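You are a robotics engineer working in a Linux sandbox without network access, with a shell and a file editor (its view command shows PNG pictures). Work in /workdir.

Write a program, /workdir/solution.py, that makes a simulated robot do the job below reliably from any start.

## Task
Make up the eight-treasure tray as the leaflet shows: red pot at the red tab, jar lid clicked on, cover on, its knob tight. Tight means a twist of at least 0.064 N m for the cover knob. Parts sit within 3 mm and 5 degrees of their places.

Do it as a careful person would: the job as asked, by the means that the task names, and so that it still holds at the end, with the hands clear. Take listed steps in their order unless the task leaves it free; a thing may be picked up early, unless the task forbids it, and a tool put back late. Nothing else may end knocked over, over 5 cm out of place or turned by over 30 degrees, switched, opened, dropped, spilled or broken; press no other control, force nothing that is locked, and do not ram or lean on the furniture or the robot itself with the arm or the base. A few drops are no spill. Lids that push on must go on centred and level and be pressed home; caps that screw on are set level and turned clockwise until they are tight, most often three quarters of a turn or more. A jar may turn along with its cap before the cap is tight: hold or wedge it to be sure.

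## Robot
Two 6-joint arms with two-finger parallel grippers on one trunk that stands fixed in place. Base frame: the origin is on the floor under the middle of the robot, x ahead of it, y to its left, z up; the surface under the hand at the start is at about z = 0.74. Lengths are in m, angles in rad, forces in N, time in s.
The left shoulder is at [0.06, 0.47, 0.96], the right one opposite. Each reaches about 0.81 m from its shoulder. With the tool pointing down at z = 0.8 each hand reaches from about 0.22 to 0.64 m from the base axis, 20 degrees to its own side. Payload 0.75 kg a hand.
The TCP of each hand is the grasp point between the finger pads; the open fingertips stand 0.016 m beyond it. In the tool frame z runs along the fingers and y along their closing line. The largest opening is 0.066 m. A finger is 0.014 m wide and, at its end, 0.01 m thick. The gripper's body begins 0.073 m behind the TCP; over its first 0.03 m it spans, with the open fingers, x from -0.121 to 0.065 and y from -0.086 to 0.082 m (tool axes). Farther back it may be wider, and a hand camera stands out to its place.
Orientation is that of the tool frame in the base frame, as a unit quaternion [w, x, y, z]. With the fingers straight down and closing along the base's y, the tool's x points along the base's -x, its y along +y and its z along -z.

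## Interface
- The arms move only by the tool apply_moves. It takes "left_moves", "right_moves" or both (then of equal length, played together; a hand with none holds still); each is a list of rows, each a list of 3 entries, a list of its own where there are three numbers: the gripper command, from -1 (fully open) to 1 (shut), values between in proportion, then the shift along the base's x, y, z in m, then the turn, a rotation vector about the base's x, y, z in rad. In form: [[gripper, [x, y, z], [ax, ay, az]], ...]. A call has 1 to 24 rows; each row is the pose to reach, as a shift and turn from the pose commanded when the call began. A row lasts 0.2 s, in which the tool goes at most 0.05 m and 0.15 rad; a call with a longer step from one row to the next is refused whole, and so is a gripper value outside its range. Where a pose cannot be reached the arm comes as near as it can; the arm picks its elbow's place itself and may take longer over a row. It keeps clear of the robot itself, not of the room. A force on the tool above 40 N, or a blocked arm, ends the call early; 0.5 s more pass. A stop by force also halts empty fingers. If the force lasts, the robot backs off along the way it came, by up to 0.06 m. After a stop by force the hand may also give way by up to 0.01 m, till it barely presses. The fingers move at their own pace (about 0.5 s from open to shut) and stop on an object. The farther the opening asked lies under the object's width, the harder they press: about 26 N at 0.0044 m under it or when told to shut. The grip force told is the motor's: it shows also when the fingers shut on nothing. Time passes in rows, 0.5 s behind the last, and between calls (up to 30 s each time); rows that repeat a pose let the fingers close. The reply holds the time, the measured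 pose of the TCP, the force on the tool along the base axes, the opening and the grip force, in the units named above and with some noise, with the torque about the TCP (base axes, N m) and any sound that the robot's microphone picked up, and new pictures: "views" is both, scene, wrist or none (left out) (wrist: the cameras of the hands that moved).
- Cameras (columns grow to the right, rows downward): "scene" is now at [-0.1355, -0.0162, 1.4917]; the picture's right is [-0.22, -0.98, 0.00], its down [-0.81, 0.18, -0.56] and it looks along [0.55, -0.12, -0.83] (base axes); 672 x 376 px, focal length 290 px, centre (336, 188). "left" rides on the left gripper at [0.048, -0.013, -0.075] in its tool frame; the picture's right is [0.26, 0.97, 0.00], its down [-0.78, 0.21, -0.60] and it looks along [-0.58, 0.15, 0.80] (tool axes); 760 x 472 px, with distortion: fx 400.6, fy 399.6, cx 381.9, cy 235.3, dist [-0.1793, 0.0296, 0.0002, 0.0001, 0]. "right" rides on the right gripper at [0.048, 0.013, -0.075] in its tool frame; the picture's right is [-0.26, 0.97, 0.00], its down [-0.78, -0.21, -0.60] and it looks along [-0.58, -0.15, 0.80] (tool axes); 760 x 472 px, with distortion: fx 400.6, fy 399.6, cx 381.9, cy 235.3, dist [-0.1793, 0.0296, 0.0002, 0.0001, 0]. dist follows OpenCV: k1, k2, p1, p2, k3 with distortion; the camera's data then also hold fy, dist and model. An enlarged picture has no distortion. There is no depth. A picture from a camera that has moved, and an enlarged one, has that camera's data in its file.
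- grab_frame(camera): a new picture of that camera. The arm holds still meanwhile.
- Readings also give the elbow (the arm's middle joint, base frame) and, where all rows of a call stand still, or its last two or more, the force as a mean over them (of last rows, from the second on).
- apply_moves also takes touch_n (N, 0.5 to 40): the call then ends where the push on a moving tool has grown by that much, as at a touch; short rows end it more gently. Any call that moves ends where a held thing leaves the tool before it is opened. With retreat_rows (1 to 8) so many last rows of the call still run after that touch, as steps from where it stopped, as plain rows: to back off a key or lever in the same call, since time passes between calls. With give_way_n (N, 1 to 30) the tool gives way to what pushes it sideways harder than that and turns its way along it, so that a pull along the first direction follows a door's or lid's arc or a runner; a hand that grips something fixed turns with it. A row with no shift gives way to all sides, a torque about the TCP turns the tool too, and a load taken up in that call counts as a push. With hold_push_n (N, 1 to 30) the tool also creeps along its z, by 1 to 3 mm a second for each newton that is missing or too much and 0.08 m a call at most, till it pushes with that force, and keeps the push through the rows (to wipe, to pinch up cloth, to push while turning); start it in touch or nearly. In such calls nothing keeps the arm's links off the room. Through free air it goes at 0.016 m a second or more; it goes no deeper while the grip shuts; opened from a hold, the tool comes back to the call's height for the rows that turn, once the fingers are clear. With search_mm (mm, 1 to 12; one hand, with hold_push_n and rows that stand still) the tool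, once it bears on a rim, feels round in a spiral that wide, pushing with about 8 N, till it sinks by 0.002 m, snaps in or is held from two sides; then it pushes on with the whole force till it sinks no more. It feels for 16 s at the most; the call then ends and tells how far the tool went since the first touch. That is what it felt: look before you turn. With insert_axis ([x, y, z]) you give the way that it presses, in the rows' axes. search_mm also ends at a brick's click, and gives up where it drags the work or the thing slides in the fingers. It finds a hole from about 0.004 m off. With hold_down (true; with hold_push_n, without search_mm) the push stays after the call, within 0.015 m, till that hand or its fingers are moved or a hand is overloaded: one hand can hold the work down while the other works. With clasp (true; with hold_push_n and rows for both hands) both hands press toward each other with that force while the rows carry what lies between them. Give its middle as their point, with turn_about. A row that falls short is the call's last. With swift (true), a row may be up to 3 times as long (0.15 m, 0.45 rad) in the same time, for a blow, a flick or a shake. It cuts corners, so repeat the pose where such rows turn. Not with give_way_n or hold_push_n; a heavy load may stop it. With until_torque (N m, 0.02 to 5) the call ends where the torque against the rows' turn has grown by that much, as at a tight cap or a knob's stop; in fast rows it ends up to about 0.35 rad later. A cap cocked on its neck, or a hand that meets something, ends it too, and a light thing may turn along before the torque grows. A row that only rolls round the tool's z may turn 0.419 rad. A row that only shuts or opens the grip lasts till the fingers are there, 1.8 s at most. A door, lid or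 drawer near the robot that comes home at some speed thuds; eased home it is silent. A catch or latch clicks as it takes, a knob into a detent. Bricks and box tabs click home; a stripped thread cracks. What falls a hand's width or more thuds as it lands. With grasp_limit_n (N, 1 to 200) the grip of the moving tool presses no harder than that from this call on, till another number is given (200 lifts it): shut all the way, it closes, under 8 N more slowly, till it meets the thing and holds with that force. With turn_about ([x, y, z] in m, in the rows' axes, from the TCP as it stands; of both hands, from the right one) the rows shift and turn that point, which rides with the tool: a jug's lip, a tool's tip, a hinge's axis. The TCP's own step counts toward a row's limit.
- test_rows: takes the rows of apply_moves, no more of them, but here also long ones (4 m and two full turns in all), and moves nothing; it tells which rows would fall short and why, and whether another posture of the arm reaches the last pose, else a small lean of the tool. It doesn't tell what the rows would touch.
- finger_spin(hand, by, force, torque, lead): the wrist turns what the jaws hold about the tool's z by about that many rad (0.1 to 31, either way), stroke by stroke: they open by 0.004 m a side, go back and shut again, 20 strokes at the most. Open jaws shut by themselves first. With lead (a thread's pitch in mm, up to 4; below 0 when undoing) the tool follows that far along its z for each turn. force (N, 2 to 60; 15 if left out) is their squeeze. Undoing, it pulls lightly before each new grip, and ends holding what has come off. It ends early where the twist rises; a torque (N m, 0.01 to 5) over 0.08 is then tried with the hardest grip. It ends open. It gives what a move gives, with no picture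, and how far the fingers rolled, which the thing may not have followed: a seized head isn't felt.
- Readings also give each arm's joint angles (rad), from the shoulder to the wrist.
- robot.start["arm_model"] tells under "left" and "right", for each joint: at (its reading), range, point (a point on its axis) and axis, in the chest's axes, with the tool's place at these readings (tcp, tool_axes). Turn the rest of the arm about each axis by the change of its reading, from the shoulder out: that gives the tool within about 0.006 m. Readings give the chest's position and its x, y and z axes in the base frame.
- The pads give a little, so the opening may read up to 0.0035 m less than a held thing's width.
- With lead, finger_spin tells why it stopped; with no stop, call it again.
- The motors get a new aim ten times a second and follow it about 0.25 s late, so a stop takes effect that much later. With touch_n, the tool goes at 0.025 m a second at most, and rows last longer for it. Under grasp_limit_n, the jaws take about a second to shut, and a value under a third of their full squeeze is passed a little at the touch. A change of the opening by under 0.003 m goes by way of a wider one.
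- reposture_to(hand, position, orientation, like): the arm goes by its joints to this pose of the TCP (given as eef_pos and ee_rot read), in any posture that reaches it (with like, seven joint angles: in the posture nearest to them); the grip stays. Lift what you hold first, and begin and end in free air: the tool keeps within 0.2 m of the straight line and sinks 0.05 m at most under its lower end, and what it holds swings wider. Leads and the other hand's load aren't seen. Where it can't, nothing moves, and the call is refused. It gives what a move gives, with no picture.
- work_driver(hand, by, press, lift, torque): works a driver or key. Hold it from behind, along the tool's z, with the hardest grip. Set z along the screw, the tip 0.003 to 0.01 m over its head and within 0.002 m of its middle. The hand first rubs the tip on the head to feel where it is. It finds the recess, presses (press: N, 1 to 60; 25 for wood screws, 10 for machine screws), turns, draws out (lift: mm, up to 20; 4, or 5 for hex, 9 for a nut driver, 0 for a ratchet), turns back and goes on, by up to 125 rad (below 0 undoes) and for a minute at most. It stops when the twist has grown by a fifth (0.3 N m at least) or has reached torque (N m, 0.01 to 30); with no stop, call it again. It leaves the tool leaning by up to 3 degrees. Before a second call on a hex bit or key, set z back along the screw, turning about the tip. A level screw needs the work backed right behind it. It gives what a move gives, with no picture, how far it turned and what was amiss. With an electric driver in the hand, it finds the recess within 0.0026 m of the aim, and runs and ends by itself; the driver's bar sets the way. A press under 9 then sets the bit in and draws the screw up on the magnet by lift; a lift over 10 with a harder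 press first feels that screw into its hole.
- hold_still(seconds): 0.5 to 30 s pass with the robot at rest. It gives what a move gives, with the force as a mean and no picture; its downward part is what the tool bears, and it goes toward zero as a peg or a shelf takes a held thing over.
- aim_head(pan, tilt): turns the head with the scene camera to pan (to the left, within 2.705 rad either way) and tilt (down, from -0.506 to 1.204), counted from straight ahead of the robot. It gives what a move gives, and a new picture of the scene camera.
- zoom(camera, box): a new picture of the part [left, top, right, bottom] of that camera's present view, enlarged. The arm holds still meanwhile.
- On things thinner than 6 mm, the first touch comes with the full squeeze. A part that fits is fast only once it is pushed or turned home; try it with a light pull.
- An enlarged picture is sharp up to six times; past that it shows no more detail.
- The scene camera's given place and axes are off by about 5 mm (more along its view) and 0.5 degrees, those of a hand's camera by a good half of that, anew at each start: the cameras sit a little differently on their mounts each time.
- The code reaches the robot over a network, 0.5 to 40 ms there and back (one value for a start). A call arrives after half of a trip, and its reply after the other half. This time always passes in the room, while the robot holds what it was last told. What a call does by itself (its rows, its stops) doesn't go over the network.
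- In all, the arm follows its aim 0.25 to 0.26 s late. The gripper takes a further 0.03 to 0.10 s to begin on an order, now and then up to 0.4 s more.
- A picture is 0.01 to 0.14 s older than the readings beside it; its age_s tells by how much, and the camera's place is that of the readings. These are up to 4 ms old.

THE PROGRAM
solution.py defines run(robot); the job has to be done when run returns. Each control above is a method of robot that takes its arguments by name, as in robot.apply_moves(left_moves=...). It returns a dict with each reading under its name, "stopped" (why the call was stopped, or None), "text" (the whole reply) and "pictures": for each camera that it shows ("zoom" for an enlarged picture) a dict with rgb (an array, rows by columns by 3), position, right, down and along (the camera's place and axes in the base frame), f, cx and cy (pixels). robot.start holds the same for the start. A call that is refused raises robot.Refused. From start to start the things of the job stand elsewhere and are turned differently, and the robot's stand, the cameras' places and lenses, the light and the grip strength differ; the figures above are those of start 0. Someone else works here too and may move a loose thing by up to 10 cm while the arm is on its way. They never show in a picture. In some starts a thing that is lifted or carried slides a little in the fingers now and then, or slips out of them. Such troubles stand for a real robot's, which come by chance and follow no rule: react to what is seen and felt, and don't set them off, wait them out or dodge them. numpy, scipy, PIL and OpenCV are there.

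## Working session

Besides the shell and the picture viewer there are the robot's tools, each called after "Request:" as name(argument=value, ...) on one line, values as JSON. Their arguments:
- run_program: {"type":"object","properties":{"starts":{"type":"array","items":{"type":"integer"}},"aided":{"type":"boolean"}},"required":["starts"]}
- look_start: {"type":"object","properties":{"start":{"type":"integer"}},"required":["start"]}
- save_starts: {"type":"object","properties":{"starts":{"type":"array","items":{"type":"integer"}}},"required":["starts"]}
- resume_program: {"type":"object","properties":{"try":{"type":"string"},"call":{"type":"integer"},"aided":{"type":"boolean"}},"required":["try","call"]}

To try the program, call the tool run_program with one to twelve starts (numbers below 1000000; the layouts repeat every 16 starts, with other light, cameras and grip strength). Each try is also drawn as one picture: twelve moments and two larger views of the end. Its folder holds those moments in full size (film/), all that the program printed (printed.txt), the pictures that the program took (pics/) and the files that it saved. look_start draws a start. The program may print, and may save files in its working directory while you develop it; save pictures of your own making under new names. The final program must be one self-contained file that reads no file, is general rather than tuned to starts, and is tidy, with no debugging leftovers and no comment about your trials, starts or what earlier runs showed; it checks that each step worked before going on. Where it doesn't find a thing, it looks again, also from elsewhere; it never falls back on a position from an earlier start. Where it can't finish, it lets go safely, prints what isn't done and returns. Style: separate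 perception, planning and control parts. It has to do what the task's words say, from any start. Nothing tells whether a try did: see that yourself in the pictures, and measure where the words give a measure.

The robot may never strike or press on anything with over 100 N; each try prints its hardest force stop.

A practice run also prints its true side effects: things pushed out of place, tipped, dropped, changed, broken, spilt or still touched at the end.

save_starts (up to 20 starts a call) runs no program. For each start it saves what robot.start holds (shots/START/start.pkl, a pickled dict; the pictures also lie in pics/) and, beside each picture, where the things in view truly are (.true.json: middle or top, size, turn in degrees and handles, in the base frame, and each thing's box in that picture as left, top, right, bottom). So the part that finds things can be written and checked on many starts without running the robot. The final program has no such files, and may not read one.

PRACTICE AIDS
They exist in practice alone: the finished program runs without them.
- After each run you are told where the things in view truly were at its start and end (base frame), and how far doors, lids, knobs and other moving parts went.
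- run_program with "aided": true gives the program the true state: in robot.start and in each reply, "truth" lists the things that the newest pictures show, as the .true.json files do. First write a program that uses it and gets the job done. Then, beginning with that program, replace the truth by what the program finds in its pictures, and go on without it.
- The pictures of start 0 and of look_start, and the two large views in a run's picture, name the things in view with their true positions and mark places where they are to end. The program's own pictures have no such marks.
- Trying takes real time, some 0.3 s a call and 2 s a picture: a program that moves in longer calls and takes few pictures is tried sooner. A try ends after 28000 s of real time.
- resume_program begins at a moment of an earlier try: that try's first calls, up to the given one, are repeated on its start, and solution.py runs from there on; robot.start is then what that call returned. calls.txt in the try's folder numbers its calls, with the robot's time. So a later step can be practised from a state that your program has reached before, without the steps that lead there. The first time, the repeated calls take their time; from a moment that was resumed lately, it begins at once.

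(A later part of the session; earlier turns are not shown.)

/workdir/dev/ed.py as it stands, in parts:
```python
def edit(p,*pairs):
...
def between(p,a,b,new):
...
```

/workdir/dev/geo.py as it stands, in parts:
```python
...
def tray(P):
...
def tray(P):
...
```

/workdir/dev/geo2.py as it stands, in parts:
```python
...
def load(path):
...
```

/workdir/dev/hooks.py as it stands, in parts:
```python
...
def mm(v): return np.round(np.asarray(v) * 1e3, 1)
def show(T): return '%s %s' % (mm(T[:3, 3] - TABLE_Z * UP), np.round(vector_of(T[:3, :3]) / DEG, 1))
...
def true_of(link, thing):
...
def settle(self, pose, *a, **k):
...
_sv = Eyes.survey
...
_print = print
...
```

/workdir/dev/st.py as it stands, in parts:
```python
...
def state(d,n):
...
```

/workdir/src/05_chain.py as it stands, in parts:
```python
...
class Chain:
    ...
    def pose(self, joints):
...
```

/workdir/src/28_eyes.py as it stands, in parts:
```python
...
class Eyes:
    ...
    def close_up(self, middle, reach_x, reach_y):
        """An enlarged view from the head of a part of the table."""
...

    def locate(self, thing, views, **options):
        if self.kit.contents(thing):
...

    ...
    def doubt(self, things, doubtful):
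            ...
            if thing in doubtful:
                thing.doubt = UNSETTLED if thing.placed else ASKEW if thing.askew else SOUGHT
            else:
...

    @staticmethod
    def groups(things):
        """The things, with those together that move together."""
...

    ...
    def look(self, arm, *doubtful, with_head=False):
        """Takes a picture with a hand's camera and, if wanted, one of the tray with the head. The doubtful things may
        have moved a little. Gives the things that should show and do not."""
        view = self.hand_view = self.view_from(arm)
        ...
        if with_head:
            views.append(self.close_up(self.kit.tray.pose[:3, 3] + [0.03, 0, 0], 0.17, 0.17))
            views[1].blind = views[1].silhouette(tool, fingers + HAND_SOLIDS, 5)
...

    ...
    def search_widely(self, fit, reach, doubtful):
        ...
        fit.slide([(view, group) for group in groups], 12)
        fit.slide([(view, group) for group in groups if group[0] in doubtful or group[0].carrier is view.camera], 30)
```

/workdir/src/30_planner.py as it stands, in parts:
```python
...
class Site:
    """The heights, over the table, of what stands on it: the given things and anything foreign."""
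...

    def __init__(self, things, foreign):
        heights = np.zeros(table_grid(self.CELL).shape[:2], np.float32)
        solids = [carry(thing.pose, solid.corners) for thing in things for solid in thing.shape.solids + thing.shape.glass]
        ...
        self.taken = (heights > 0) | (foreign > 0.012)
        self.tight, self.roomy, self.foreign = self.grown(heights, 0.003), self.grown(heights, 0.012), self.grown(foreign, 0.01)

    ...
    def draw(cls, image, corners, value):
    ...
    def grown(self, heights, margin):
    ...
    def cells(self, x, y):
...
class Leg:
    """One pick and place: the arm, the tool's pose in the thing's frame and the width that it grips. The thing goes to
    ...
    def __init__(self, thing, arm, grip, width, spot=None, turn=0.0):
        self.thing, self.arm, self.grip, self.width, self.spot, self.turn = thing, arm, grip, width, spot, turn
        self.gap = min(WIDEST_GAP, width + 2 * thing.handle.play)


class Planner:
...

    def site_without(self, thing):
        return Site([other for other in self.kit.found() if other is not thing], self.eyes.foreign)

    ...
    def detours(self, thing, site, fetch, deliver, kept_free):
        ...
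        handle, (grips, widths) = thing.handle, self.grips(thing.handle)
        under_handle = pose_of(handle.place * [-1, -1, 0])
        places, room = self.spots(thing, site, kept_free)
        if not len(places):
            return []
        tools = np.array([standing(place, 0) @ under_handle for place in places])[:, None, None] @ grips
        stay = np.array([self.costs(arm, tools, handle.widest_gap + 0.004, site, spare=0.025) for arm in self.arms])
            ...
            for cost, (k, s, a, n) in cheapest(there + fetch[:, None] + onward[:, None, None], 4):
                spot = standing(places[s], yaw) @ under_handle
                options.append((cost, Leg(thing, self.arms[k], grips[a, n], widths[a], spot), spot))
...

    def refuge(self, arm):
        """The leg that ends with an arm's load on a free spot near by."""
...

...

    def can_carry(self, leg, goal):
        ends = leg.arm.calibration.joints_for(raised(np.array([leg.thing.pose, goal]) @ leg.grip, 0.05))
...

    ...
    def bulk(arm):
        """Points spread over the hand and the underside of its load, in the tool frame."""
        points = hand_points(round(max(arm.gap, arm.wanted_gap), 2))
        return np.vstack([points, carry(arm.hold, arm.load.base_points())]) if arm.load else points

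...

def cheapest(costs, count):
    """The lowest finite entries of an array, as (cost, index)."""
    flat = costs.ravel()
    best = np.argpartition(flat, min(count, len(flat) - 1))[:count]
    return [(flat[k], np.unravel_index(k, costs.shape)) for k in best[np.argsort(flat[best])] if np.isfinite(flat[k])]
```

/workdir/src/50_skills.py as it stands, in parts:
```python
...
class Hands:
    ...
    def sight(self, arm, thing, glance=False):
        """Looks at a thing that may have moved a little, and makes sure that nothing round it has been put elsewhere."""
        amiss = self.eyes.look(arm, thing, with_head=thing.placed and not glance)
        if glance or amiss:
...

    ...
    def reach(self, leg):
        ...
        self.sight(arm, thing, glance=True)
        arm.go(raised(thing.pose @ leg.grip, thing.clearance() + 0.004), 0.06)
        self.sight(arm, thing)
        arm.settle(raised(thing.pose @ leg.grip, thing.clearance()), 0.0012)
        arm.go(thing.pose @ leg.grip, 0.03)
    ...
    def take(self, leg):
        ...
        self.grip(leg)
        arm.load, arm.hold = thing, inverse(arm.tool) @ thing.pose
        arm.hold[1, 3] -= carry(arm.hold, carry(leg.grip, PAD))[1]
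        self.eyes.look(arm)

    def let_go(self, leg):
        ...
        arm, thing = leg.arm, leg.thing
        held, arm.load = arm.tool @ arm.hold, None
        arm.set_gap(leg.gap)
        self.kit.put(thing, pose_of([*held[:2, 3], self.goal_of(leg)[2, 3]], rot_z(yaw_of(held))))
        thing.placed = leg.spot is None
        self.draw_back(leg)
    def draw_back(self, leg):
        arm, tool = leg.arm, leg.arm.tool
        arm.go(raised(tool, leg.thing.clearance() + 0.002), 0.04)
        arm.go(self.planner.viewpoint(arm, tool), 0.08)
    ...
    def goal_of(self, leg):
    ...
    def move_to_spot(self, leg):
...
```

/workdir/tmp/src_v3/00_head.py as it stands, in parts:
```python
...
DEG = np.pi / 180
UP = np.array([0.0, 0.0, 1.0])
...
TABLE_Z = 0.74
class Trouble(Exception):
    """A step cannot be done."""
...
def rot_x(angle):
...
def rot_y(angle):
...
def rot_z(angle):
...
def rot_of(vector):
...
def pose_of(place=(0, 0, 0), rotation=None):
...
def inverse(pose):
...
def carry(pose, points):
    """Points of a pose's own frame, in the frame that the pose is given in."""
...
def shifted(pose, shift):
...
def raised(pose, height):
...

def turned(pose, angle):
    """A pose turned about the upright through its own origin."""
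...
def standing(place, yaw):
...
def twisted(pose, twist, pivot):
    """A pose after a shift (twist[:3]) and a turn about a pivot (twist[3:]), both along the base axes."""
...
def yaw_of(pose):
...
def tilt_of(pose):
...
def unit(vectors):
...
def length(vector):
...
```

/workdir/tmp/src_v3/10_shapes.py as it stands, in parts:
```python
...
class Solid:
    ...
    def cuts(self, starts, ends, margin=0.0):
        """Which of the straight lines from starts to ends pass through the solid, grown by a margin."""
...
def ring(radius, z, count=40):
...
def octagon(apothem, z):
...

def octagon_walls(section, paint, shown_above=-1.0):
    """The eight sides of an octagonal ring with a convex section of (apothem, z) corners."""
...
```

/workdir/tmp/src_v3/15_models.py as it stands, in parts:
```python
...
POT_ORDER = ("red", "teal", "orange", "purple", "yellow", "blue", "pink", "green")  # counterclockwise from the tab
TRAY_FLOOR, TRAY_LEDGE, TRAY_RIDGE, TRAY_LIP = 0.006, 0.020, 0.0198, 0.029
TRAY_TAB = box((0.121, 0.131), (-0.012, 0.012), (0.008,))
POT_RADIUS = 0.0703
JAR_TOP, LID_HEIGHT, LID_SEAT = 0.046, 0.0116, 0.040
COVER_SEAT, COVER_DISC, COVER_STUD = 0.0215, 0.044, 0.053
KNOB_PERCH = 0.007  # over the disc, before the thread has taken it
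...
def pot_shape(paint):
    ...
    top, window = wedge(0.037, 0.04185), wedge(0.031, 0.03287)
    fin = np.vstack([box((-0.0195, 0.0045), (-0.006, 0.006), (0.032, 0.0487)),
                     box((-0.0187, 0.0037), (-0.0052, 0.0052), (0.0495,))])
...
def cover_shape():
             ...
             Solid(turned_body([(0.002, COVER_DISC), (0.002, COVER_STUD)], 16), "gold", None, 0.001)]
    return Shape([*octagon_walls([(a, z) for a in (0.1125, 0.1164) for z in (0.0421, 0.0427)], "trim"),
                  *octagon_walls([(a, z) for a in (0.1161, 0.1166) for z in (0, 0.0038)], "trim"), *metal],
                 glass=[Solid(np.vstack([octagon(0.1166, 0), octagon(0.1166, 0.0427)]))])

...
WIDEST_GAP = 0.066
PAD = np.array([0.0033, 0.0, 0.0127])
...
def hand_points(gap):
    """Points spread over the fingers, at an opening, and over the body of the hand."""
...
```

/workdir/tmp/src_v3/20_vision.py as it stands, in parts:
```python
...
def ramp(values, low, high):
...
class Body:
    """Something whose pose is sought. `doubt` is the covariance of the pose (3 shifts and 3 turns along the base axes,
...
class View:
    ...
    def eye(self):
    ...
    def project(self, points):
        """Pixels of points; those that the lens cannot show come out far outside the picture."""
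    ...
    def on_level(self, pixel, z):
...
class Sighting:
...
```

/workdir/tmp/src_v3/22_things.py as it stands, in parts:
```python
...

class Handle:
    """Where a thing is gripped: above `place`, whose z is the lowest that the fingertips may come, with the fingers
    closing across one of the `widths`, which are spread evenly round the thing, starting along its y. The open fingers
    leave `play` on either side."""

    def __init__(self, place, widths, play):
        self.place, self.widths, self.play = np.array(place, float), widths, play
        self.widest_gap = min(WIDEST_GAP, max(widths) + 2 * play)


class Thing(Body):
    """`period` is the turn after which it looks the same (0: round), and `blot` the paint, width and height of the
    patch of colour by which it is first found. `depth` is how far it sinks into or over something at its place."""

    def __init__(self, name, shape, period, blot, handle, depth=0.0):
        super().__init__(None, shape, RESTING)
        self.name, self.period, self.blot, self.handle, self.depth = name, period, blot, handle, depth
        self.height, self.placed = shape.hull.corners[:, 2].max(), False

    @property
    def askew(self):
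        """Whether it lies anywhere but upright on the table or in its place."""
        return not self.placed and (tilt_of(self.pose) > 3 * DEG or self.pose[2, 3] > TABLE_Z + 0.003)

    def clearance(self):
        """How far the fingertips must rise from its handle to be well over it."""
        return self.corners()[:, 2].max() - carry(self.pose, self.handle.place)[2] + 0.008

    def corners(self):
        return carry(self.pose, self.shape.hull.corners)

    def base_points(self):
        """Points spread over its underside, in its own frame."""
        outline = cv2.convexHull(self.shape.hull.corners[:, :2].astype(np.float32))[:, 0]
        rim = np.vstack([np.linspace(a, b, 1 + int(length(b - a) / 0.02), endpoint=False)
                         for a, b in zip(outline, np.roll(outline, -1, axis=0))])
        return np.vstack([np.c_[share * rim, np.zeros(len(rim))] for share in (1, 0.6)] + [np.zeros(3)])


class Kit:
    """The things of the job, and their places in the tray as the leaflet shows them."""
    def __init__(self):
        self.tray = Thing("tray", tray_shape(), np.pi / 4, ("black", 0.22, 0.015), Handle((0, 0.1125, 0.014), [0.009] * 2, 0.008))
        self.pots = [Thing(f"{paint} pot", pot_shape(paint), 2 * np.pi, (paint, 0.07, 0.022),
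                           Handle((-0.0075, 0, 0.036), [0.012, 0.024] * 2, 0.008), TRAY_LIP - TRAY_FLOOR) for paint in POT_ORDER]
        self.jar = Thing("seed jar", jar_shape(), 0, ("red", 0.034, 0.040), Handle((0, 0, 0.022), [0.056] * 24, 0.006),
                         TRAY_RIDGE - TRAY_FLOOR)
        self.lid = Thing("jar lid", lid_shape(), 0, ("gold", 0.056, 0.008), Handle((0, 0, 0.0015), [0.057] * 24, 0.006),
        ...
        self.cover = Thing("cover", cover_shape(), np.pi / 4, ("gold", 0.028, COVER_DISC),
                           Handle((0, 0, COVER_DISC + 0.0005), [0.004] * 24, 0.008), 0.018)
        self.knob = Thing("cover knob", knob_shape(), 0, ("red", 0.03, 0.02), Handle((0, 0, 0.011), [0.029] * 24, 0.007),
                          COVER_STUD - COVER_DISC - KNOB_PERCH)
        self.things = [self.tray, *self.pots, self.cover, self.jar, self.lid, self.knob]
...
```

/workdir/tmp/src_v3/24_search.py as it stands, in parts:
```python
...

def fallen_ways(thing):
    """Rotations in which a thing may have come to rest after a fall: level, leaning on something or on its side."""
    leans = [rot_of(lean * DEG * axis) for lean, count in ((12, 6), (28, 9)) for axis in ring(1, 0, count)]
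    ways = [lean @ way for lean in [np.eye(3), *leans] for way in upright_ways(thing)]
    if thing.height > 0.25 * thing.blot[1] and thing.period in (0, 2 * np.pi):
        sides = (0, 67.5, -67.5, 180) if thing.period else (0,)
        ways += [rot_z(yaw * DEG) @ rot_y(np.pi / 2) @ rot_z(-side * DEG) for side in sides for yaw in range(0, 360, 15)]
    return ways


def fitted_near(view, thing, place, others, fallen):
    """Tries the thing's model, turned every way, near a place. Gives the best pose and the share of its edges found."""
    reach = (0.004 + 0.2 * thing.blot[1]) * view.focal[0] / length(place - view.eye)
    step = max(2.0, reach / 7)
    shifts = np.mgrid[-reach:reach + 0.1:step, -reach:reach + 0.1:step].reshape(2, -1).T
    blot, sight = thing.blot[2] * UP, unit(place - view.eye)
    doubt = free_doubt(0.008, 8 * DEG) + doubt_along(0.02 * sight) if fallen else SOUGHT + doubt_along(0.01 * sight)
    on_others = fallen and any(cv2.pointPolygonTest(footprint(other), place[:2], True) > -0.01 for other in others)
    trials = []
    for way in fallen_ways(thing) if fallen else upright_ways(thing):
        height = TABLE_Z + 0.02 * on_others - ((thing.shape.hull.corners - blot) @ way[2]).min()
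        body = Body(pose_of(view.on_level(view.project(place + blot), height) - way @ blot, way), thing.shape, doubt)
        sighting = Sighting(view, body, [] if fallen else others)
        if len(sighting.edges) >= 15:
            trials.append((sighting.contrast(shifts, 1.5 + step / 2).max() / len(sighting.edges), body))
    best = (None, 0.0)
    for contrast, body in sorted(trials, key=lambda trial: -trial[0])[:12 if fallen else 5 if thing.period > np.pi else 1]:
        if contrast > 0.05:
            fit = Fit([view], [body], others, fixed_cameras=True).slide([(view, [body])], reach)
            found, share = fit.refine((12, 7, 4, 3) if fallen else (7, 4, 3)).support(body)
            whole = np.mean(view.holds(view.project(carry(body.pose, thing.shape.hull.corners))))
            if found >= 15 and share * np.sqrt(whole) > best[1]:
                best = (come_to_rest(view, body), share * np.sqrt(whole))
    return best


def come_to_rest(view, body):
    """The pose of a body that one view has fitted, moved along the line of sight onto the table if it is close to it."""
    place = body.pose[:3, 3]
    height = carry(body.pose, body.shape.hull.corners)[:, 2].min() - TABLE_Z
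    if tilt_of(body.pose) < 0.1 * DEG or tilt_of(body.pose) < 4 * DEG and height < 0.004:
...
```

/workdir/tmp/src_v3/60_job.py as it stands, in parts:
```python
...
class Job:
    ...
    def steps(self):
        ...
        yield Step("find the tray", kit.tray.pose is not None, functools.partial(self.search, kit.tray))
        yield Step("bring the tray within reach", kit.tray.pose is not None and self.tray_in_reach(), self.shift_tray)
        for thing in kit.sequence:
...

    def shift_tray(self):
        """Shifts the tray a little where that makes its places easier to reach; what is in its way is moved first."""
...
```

View /workdir/tmp/a.png

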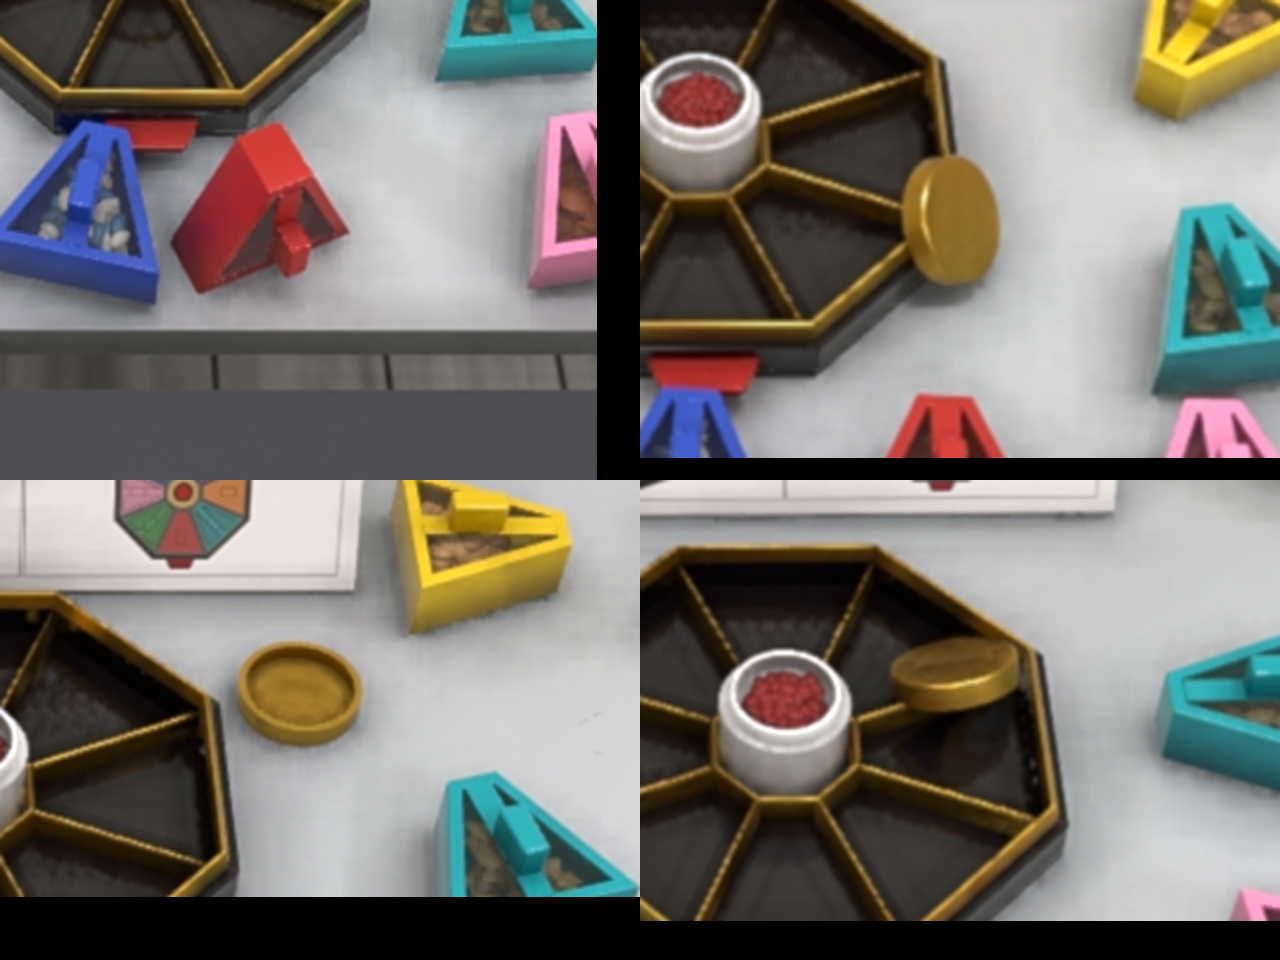

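```bash
cd /workdir && cat > tmp/e.py <<'E'
exec(open('/workdir/dev/ed.py').read())
edit('src/00_head.py',
('''def turned(pose, angle):''','''def backed(tool, distance):
    """A tool pose drawn back upward, square to the line along which the fingers close."""
    return shifted(tool, distance * unit(UP - tool[2, 1] * tool[:3, 1]))


def turned(pose, angle):'''))
edit('src/10_shapes.py',
('''def octagon_walls(''','''def spread_over(corners):
    """Points spread over the outline of corners as seen from above, at z = 0."""
    outline = cv2.convexHull(corners[:, :2].astype(np.float32))[:, 0]
    rim = np.vstack([np.linspace(a, b, 1 + int(length(b - a) / 0.02), endpoint=False)
                     for a, b in zip(outline, np.roll(outline, -1, axis=0))])
    return np.vstack([np.c_[share * rim, np.zeros(len(rim))] for share in (1, 0.6)] + [np.zeros(3)])


def octagon_walls('''))
between('src/22_things.py','class Handle:','class Kit:','''class Handle:
    """Where a thing is gripped: above `place`, whose z is the lowest that the fingertips may come, with the fingers
    closing across one of the `widths`, which are spread evenly round the thing, starting along its y. The open fingers
    leave `play` on either side."""

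    def __init__(self, place, widths, play):
        self.place, self.widths, self.play = np.array(place, float), widths, play
        self.widest_gap = self.gap_for(max(widths))

    def gap_for(self, width):
        return min(WIDEST_GAP, width + 2 * self.play)


class Thing(Body):
    """`period` is the turn after which it looks the same (0: round), and `blot` the paint, width and height of the
    patch of colour by which it is first found. `depth` is how far it sinks into or over something at its place.

    For a fall: `sides` are the azimuths of the sides on which it can lie, and `deck` is the height at which other things
    lie on it. Each of its `pinches` is a width and a frame whose y runs across that width.
    """

    def __init__(self, name, shape, period, blot, handle, depth=0.0, sides=(), deck=0.02, pinches=()):
        super().__init__(None, shape, RESTING)
        self.name, self.period, self.blot, self.handle, self.depth, self.deck = name, period, blot, handle, depth, deck
        self.height, self.placed = shape.hull.corners[:, 2].max(), False
        self.upright = pose_of(handle.place * [-1, -1, 0])
        self.lying = [self.resting(rot_y(np.pi / 2) @ rot_z(-side * DEG)) for side in sides]
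        self.pinches = [(width, pose_of(handle.place + 0.006 * UP, rot_z(2 * np.pi * k / len(handle.widths))))
                        for k, width in enumerate(handle.widths)] + list(pinches)

    def resting(self, rotation):
        """Its pose when it rests, turned so, with its middle over the origin."""
        corners = self.shape.hull.corners @ rotation.T
        return pose_of(-np.r_[corners.mean(axis=0)[:2], corners[:, 2].min()], rotation)

    @property
    def askew(self):
        """Whether it lies anywhere but upright on the table or in its place."""
        return not self.placed and (tilt_of(self.pose) > 3 * DEG or self.pose[2, 3] > TABLE_Z + 0.003)

    def corners(self):
        return carry(self.pose, self.shape.hull.corners)


''')
edit('src/22_things.py',
('''        self.pots = [Thing(f"{paint} pot", pot_shape(paint), 2 * np.pi, (paint, 0.07, 0.022),
                           Handle((-0.0075, 0, 0.036), [0.012, 0.024] * 2, 0.008), TRAY_LIP - TRAY_FLOOR) for paint in POT_ORDER]
''','''        base_to_top = [(POT_TOP, pose_of([x, y, POT_TOP / 2], rot_x(sign * np.pi / 2)))
                       for x, y in ((0.022, 0), (-0.023, 0.024), (-0.023, -0.024)) for sign in (1, -1)]
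        self.pots = [Thing(f"{paint} pot", pot_shape(paint), 2 * np.pi, (paint, 0.07, 0.022),
                           Handle((-0.0075, 0, 0.036), [0.012, 0.024] * 2, 0.008), TRAY_LIP - TRAY_FLOOR,
                           sides=(67.5, -67.5, 180), pinches=base_to_top) for paint in POT_ORDER]
'''),
("                         TRAY_RIDGE - TRAY_FLOOR)","                         TRAY_RIDGE - TRAY_FLOOR, sides=(0,))"),
("[0.004] * 24, 0.008), 0.018)","[0.004] * 24, 0.008), 0.018, deck=COVER_TOP)"),
("                          COVER_STUD - COVER_DISC - KNOB_PERCH)","                          COVER_STUD - COVER_DISC - KNOB_PERCH, sides=(0,))"))
edit('src/15_models.py',
("POT_RADIUS = 0.0703","POT_RADIUS, POT_TOP = 0.0703, 0.032"),
("COVER_SEAT, COVER_DISC, COVER_STUD = 0.0215, 0.044, 0.053","COVER_SEAT, COVER_TOP, COVER_DISC, COVER_STUD = 0.0215, 0.0427, 0.044, 0.053"),
("0.032]","POT_TOP]"),("(0.032, 0.0487)","(POT_TOP, 0.0487)"),("(0.0421, 0.0427)","(COVER_TOP - 0.0006, COVER_TOP)"),("octagon(0.1166, 0.0427)","octagon(0.1166, COVER_TOP)"))
between('src/24_search.py','def fallen_ways','def locate','''def fallen_ways(thing):
    """Rotations in which a thing may have come to rest after a fall: level, leaning on something, on a side or on its head."""
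    leans = [rot_of(lean * DEG * axis) for lean, count in ((12, 6), (28, 9), (50, 12)) for axis in ring(1, 0, count)]
    overturned = [rest[:3, :3] for rest in thing.lying] + [rot_y(np.pi)] * bool(thing.lying)
    return ([lean @ way for lean in [np.eye(3), *leans] for way in upright_ways(thing)]
            + [rot_z(yaw * DEG) @ way for way in overturned for yaw in range(0, 360, 15)])


def level_under(view, pixel, others):
    """The height of what a fallen thing lies on, if it shows at a pixel."""
    levels = [other.pose[2, 3] + other.deck for other in others]
    return max([TABLE_Z] + [level for other, level in zip(others, levels)
                            if cv2.pointPolygonTest(footprint(other), view.on_level(pixel, level + 0.012)[:2], True) > -0.005])


def fitted_near(view, thing, place, others, fallen):
    """Tries the thing's model, turned every way, near a place. Gives the best pose and the share of its edges found."""
    reach = (0.004 + 0.2 * thing.blot[1]) * view.focal[0] / length(place - view.eye)
    step = max(2.0, reach / 7)
    shifts = np.mgrid[-reach:reach + 0.1:step, -reach:reach + 0.1:step].reshape(2, -1).T
    blot, sight = thing.blot[2] * UP, unit(place - view.eye)
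    pixel = view.project(place + blot)
    doubt = free_doubt(0.008, 8 * DEG) + doubt_along(0.02 * sight) if fallen else SOUGHT + doubt_along(0.01 * sight)
    level, trials = level_under(view, pixel, others) if fallen else TABLE_Z, []
    for way in fallen_ways(thing) if fallen else upright_ways(thing):
        height = level - ((thing.shape.hull.corners - blot) @ way[2]).min()
        body = Body(pose_of(view.on_level(pixel, height) - way @ blot, way), thing.shape, doubt)
        sighting = Sighting(view, body, [] if fallen else others)
        if len(sighting.edges) >= 15:
            trials.append((sighting.contrast(shifts, 1.5 + step / 2).max() / len(sighting.edges), body))
    best = (None, 0.0)
    for contrast, body in sorted(trials, key=lambda trial: -trial[0])[:16 if fallen else 5 if thing.period > np.pi else 1]:
        if contrast > 0.05:
            fit = Fit([view], [body], others, fixed_cameras=True).slide([(view, [body])], reach)
            found, share = fit.refine((12, 7, 4, 3) if fallen else (7, 4, 3)).support(body)
            whole = np.mean(view.holds(view.project(carry(body.pose, thing.shape.hull.corners))))
            if found >= 15 and share * np.sqrt(whole) > best[1]:
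                best = (come_to_rest(view, body, level), share * np.sqrt(whole))
    return best


def come_to_rest(view, body, level):
    """The pose of a body that one view has fitted, moved along the line of sight so that it lies between the table and
    a level."""
    place, lowest = body.pose[:3, 3], carry(body.pose, body.shape.hull.corners)[:, 2].min()
    if level == TABLE_Z and tilt_of(body.pose) < 4 * DEG:
        return standing(view.on_level(view.project(place), TABLE_Z), yaw_of(body.pose))
    return pose_of(view.on_level(view.project(place), place[2] - lowest + np.clip(lowest, TABLE_Z, level + 0.02 * (level > TABLE_Z))),
                   body.pose[:3, :3])


''')
edit('src/28_eyes.py',
('''        """Takes a picture with a hand's camera and, if wanted, one of the tray with the head. The doubtful things may
        have moved a little. Gives the things that should show and do not."""''','''        """Takes a picture with a hand's camera and, if wanted, one of the doubtful thing with the head; that thing may
        have moved a little. Gives the things that should show and do not."""'''),
("self.close_up(self.kit.tray.pose[:3, 3] + [0.03, 0, 0], 0.17, 0.17)","self.close_up((doubtful[0].carrier or doubtful[0]).pose[:3, 3] + [0.03, 0, 0], 0.17, 0.17)"),
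("UNSETTLED if thing.placed else ASKEW if thing.askew else SOUGHT","UNSETTLED if thing.placed else self.askew_doubt(thing) if thing.askew else SOUGHT"),
('''    @staticmethod
    def groups(things):''','''    def askew_doubt(self, thing):
        """The head cannot tell well how far away a fallen thing lies."""
        return ASKEW + doubt_along(0.012 * unit(thing.pose[:3, 3] - self.head.pose[:3, 3]))

    @staticmethod
    def groups(things):'''),
("group[0].carrier is view.camera], 30)","group[0].carrier is view.camera],\n                  60 if any(thing.askew for thing in doubtful) else 30)"))
edit('src/30_planner.py',
("    def __init__(self, things, foreign):\n","    def __init__(self, things, foreign, margin=0.003):\n"),
("self.grown(heights, 0.003),","self.grown(heights, margin),"),
("        self.gap = min(WIDEST_GAP, width + 2 * thing.handle.play)\n",'''        self.gap = thing.handle.gap_for(width)

    def hover(self, tool, more=0.0):
        """A pose, drawn back from a tool pose at the thing, in which the fingertips are well over the thing."""
        return backed(tool, self.thing.corners()[:, 2].max() - carry(tool, PAD)[2] + 0.013 + more)
'''),
('''    def site_without(self, thing):
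        return Site([other for other in self.kit.found() if other is not thing], self.eyes.foreign)''','''    def site_without(self, thing, **options):
        return Site([other for other in self.kit.found() if other is not thing], self.eyes.foreign, **options)'''),
('''        under_handle = pose_of(handle.place * [-1, -1, 0])
        places, room = self.spots(thing, site, kept_free)''','''        places, room = self.spots(thing, thing.upright, site, kept_free)'''),
("standing(place, 0) @ under_handle for","standing(place, 0) @ thing.upright for"),
("standing(places[s], yaw) @ under_handle","standing(places[s], yaw) @ thing.upright"),
("carry(arm.hold, arm.load.base_points())]) if arm.load else points","carry(arm.hold, np.vstack([spread_over(corners), corners]))])"),
('''        """Points spread over the hand and the underside of its load, in the tool frame."""
        points = hand_points(round(max(arm.gap, arm.wanted_gap), 2))
''','''        """Points spread over the hand and its load, in the tool frame."""
        points = hand_points(round(max(arm.gap, arm.wanted_gap), 2))
        if arm.load is None:
            return points
        corners = arm.load.shape.hull.corners
'''))
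between('src/30_planner.py','    def refuge(self, arm):','    def can_carry','''    def righting(self, thing):
        """The leg that sets a fallen thing upright on a free spot or, failing that, lays it down so that this can be done."""
        site, leans = self.site_without(thing), [pose_of(rotation=rot_y(lean * DEG)) for lean in range(0, 360, 10)]
        widths = np.repeat([width for width, _ in thing.pinches], len(leans))
        grips = np.array([frame @ lean @ pose_of(-PAD) for _, frame in thing.pinches for lean in leans])
        fetch = self.pinch_costs(thing, thing.pose[None], grips, widths, self.site_without(thing, margin=0.001))
        finish, options = None, []
        for rest in [thing.upright, *thing.lying]:
            spots, room = self.resting_poses(thing, rest, site)
            stay = self.pinch_costs(thing, spots, grips, widths, site) + room[:, None]
            if finish is None:
                finish, onward = stay.min(axis=1, keepdims=True, initial=np.inf), 0
            else:
                onward = self.SPOT_COST + (stay + finish).min(axis=(0, 2))[:, None]
            options += [(cost, Leg(thing, self.arms[k], grips[g], widths[g], spots[s]))
                        for cost, (k, s, g) in cheapest(fetch + stay + onward, 1)]
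            if options and options[0][0] < 2 * self.SPOT_COST:
                break
        if not options:
            raise Trouble(f"no way found to pick up the {thing.name}")
        return min(options, key=lambda option: option[0])[1]

    def pinch_costs(self, thing, poses, grips, widths, site):
        """By arm, pose and grip: the cost of gripping a thing in poses that differ only in their place and azimuth."""
        costs = np.full((len(self.arms), len(poses), len(grips)), np.inf)
        for width in set(widths) if len(poses) else ():
            gap, slopes = thing.handle.gap_for(width), poses[0, 2, :3] @ grips[:, :3, :3]
            chosen = [g for g in np.flatnonzero((widths == width) & (slopes[:, 2] < -0.3) & (np.abs(slopes[:, 1]) < 0.65))
                      if self.gets_round(thing, poses[0], grips[g], gap)]
            for k, arm in enumerate(self.arms):
                costs[k][:, chosen] = self.costs(arm, poses[:, None] @ grips[chosen], gap, site) + 3 * slopes[chosen, 1] ** 2
        return costs

    @staticmethod
    def gets_round(thing, pose, grip, gap):
        """Whether the open hand can come down to a grip without touching the thing."""
        starts, ends = (carry(tool, hand_points(round(gap, 3))) for tool in (grip, inverse(pose) @ backed(pose @ grip, 0.08)))
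        return not any(solid.cuts(starts, ends, 0.002).any() for solid in thing.shape.solids + thing.shape.glass)

    def refuge(self, arm):
        """The leg that ends with an arm's load on a free spot near by."""
        thing, grip, site = arm.load, inverse(arm.hold), self.site_without(arm.load)
        for rest in [thing.upright, *thing.lying]:
            spots, room = self.resting_poses(thing, rest, site)
            costs = self.costs(arm, spots @ grip, thing.handle.gap_for(arm.gap), site) + room
            for _, index in cheapest(costs + 2 * np.linalg.norm(spots[:, :2, 3] - arm.tool[:2, 3], axis=1), 1):
                return Leg(thing, arm, grip, arm.gap, spots[index])
        raise Trouble(f"no free spot for the {thing.name}")

    def resting_poses(self, thing, rest, site):
        """Some free poses of a thing that rests on the table in a given way, and the cost of the room that it has in each."""
        places, room = self.spots(thing, rest, site)
        free = np.argwhere(np.isfinite(room))
        free = free[np.random.default_rng(0).permutation(len(free))[:1500]]
        return np.array([standing(places[s], self.AZIMUTHS[y]) @ rest for s, y in free]).reshape(-1, 4, 4), room[tuple(free.T)]

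    def spots(self, thing, rest, site, kept_free=None):
        """New, free places for a thing that rests in a given way, and the cost of the room that it has there in each azimuth."""
        free = ((self.bench > 0) & ~site.taken).astype(np.uint8)
        if kept_free is not None:
            Site.draw(free, kept_free, 0)
        distance = cv2.distanceTransform(free, cv2.DIST_L2, 5) * Site.CELL
        base = spread_over(carry(rest, thing.shape.hull.corners))[:, :2]
        wanted = np.zeros_like(free, bool)
        wanted[::14, ::14] = True
        wanted[::2, ::2] |= (distance == cv2.dilate(distance, np.ones((5, 5))))[::2, ::2]
        wanted &= np.linalg.norm((table_grid(Site.CELL) - carry(thing.pose, thing.handle.place))[..., :2], axis=-1) > 0.008
        places = table_grid(Site.CELL)[wanted & (distance > 0.5 * np.linalg.norm(base, axis=1).max())][:, :2]
        turned_base = np.array([base @ rot_z(yaw)[:2, :2].T for yaw in self.AZIMUTHS])
        room = distance[site.cells(*np.moveaxis(places[:, None, None] + turned_base, -1, 0))].min(axis=2)
        usable = room.max(axis=1, initial=0) > 0.006
        return places[usable], np.where(room > 0.006, 1.5 * ramp(room, 0.02, 0.006), np.inf)[usable]

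''')
edit('src/30_planner.py',
("    flat = costs.ravel()\n    best = np.argpartition(flat, min(count, len(flat) - 1))[:count]\n","    flat = costs.ravel()\n    best = np.argpartition(np.r_[flat, np.inf], min(count, len(flat)))[:min(count, len(flat))]\n"),
("    return [(flat[k], np.unravel_index(k, costs.shape)) for k in best[np.argsort(flat[best])] if np.isfinite(flat[k])]","    return [(flat[k], np.unravel_index(k, costs.shape)) for k in best[np.argsort(flat[best])] if np.isfinite(flat[k])]"))
between('src/30_planner.py','def cheapest',None,'''def cheapest(costs, count):
    """The lowest finite entries of an array, as (cost, index)."""
    flat = costs.ravel()
    finite = np.flatnonzero(np.isfinite(flat))
    return [(flat[k], np.unravel_index(k, costs.shape)) for k in finite[np.argsort(flat[finite])[:count]]]
''')
edit('src/50_skills.py',
("with_head=thing.placed and not glance)","with_head=thing.askew or thing.placed and not glance)"),
("arm.go(raised(thing.pose @ leg.grip, thing.clearance() + 0.004), 0.06)","arm.go(leg.hover(thing.pose @ leg.grip, 0.004), 0.06)"),
("arm.settle(raised(thing.pose @ leg.grip, thing.clearance()), 0.0012)","arm.settle(leg.hover(thing.pose @ leg.grip), 0.0012)"),
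('''        arm.load, arm.hold = thing, inverse(arm.tool) @ thing.pose
        arm.hold[1, 3] -= carry(arm.hold, carry(leg.grip, PAD))[1]
''','''        gripped = inverse(arm.tool) @ thing.pose @ leg.grip
        squared_up = np.r_[0, -carry(gripped, PAD)[1], 0, np.cross(gripped[:3, 1], [0, 1, 0])]
        arm.load, arm.hold = thing, twisted(gripped, squared_up, carry(gripped, PAD)) @ inverse(leg.grip)
'''),
('''        held, arm.load = arm.tool @ arm.hold, None
        arm.set_gap(leg.gap)
        self.kit.put(thing, pose_of([*held[:2, 3], self.goal_of(leg)[2, 3]], rot_z(yaw_of(held))))
''','''        held, goal, arm.load = arm.tool @ arm.hold, self.goal_of(leg), None
        arm.set_gap(leg.gap)
        self.kit.put(thing, turned(pose_of([*held[:2, 3], goal[2, 3]], goal[:3, :3]), yaw_of(held @ inverse(goal))))
'''),
("arm.go(raised(tool, leg.thing.clearance() + 0.002), 0.04)","arm.go(leg.hover(tool, 0.002), 0.04)"))
edit('src/60_job.py',
('''        yield Step("bring the tray''','''        for thing in kit.found():
            yield Step(f"set the {thing.name} upright", not thing.askew, functools.partial(self.set_upright, thing))
        yield Step("bring the tray'''),
('''    def shift_tray(self):''','''    def set_upright(self, thing):
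        self.hands.move_to_spot(self.planner.righting(thing))

    def shift_tray(self):'''))
E
python3 tmp/e.py; grep -n "clearance\|base_points\|under_handle" src/*.py dev/*.py
cat > dev/sf.py <<'E'
"""replay saved surveys and plan the righting: sf.py run:n ..."""
exec(open('/workdir/dev/st.py').read())
def resurvey(d,n):
    st=pickle.load(open(f'runs/{d}/survey{n}.pkl','rb'))
    k=max(m for f in glob.glob(f'runs/{d}/state*.pkl') if (m:=int(re.search(r'state(\d+)',f).group(1)))<int(n))
    j=state(d,k); kit,eyes=j.kit,j.eyes
    for t,P,pl in zip(kit.things,st['poses'],st['placed']): t.pose,t.placed=P,pl
    eyes.head=Body(st['head'][0],doubt=st['head'][1]); zooms=[dict(z,rgb=cv2.imdecode(z['rgb'],1)) for z in st['zooms']]; it=iter(zooms+zooms)
    eyes.link.call=lambda *a,**k:{'pictures':{'zoom':next(it)}}; eyes.link.readings['truth']=st['truth']
    t0=time.time(); _sv(eyes); j.dt=time.time()-t0; j.before=st['poses']; j.zooms=zooms
    for a in j.arms: a.load=None
    return j
def centre(t):
    if t.name=='tray': return t.pose[:3,3]+0.008*t.pose[:3,0]+0.0155*UP
    return carry(t.pose,[0,0,{'seed jar':.0235,'jar lid':.006,'cover':.027,'cover knob':.013}.get(t.name,.0255)])
if __name__=='__main__':
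  for a in sys.argv[1:]:
    d,n=a.split(':'); j=resurvey(d,n); link=j.link
    E=np.median([centre(t)-tr['centre'] for t in j.kit.found() if (tr:=true_of(link,t))],axis=0)
    for t,b in zip(j.kit.things,j.before):
        if t.pose is None: _print(a,t.name,'NOT FOUND'); continue
        if b is None or t.askew or length((b-t.pose)[:3,3])>0.005:
            tr=true_of(link,t); _print(a,t.name,'err',tr and mm(centre(t)-E-tr['centre']),'tilt %.0f'%(tilt_of(t.pose)/DEG),'true',tr and (tr['centre'],tr['tilt']),'%.0fs'%j.dt)
            if t.askew:
                t0=time.time()
                for step in range(4):
                    try: l=j.planner.righting(t)
                    except Trouble as e: _print('    ',e); break
                    _print('    ',l.arm.side,'w %.0f'%(l.width*1e3),'tool z',(t.pose@l.grip)[:3,2].round(2),'->',(l.spot@l.grip)[:3,2].round(2),show(l.spot),'%.0fs'%(time.time()-t0)); t.pose=l.spot
                    if not t.askew: break
E
export OMP_NUM_THREADS=1 OPENBLAS_NUM_THREADS=1; python3 dev/sf.py 022_start32:141 022_start32:81 022_start34:68 022_start34:211 022_start37:67 022_start45:84
```

```text
022_start32:141 red pot err [16.8  5.8 -2.8] tilt 90 true ([0.294, -0.105, 0.777], 90) 13s
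     right w 12 tool z [-0.32 -0.14 -0.94] -> [ 0.81 -0.47 -0.34] [ 319.5 -152.2    0. ] [  0.   0. 150.] 1s
022_start32:81 jar lid err [ 0.3  1.5 -0.5] tilt 0 true ([0.498, -0.3, 0.746], 0) 3s
022_start34:68 jar lid err [-2.3  2.7  0.7] tilt 73 true ([0.462, -0.137, 0.766], 52) 4s
     right w 57 tool z [ 0.35 -0.59 -0.72] -> [-0.5   0.   -0.87] [ 318. -336.    0.] [ 0.  0. 75.] 10s
022_start37:67 jar lid err [-1.1  0.1 -0.5] tilt 0 true ([0.583, -0.181, 0.746], 180) 3s
022_start45:84 jar lid err [ 141.6 -174.7   -4.7] tilt 39 true ([0.53, -0.125, 0.765], 29) 4s
     right w 57 tool z [ 0.28  0.14 -0.95] -> [-0.66  0.38 -0.64] [ 430. -336.    0.] [  0.   0. 165.] 8s
```

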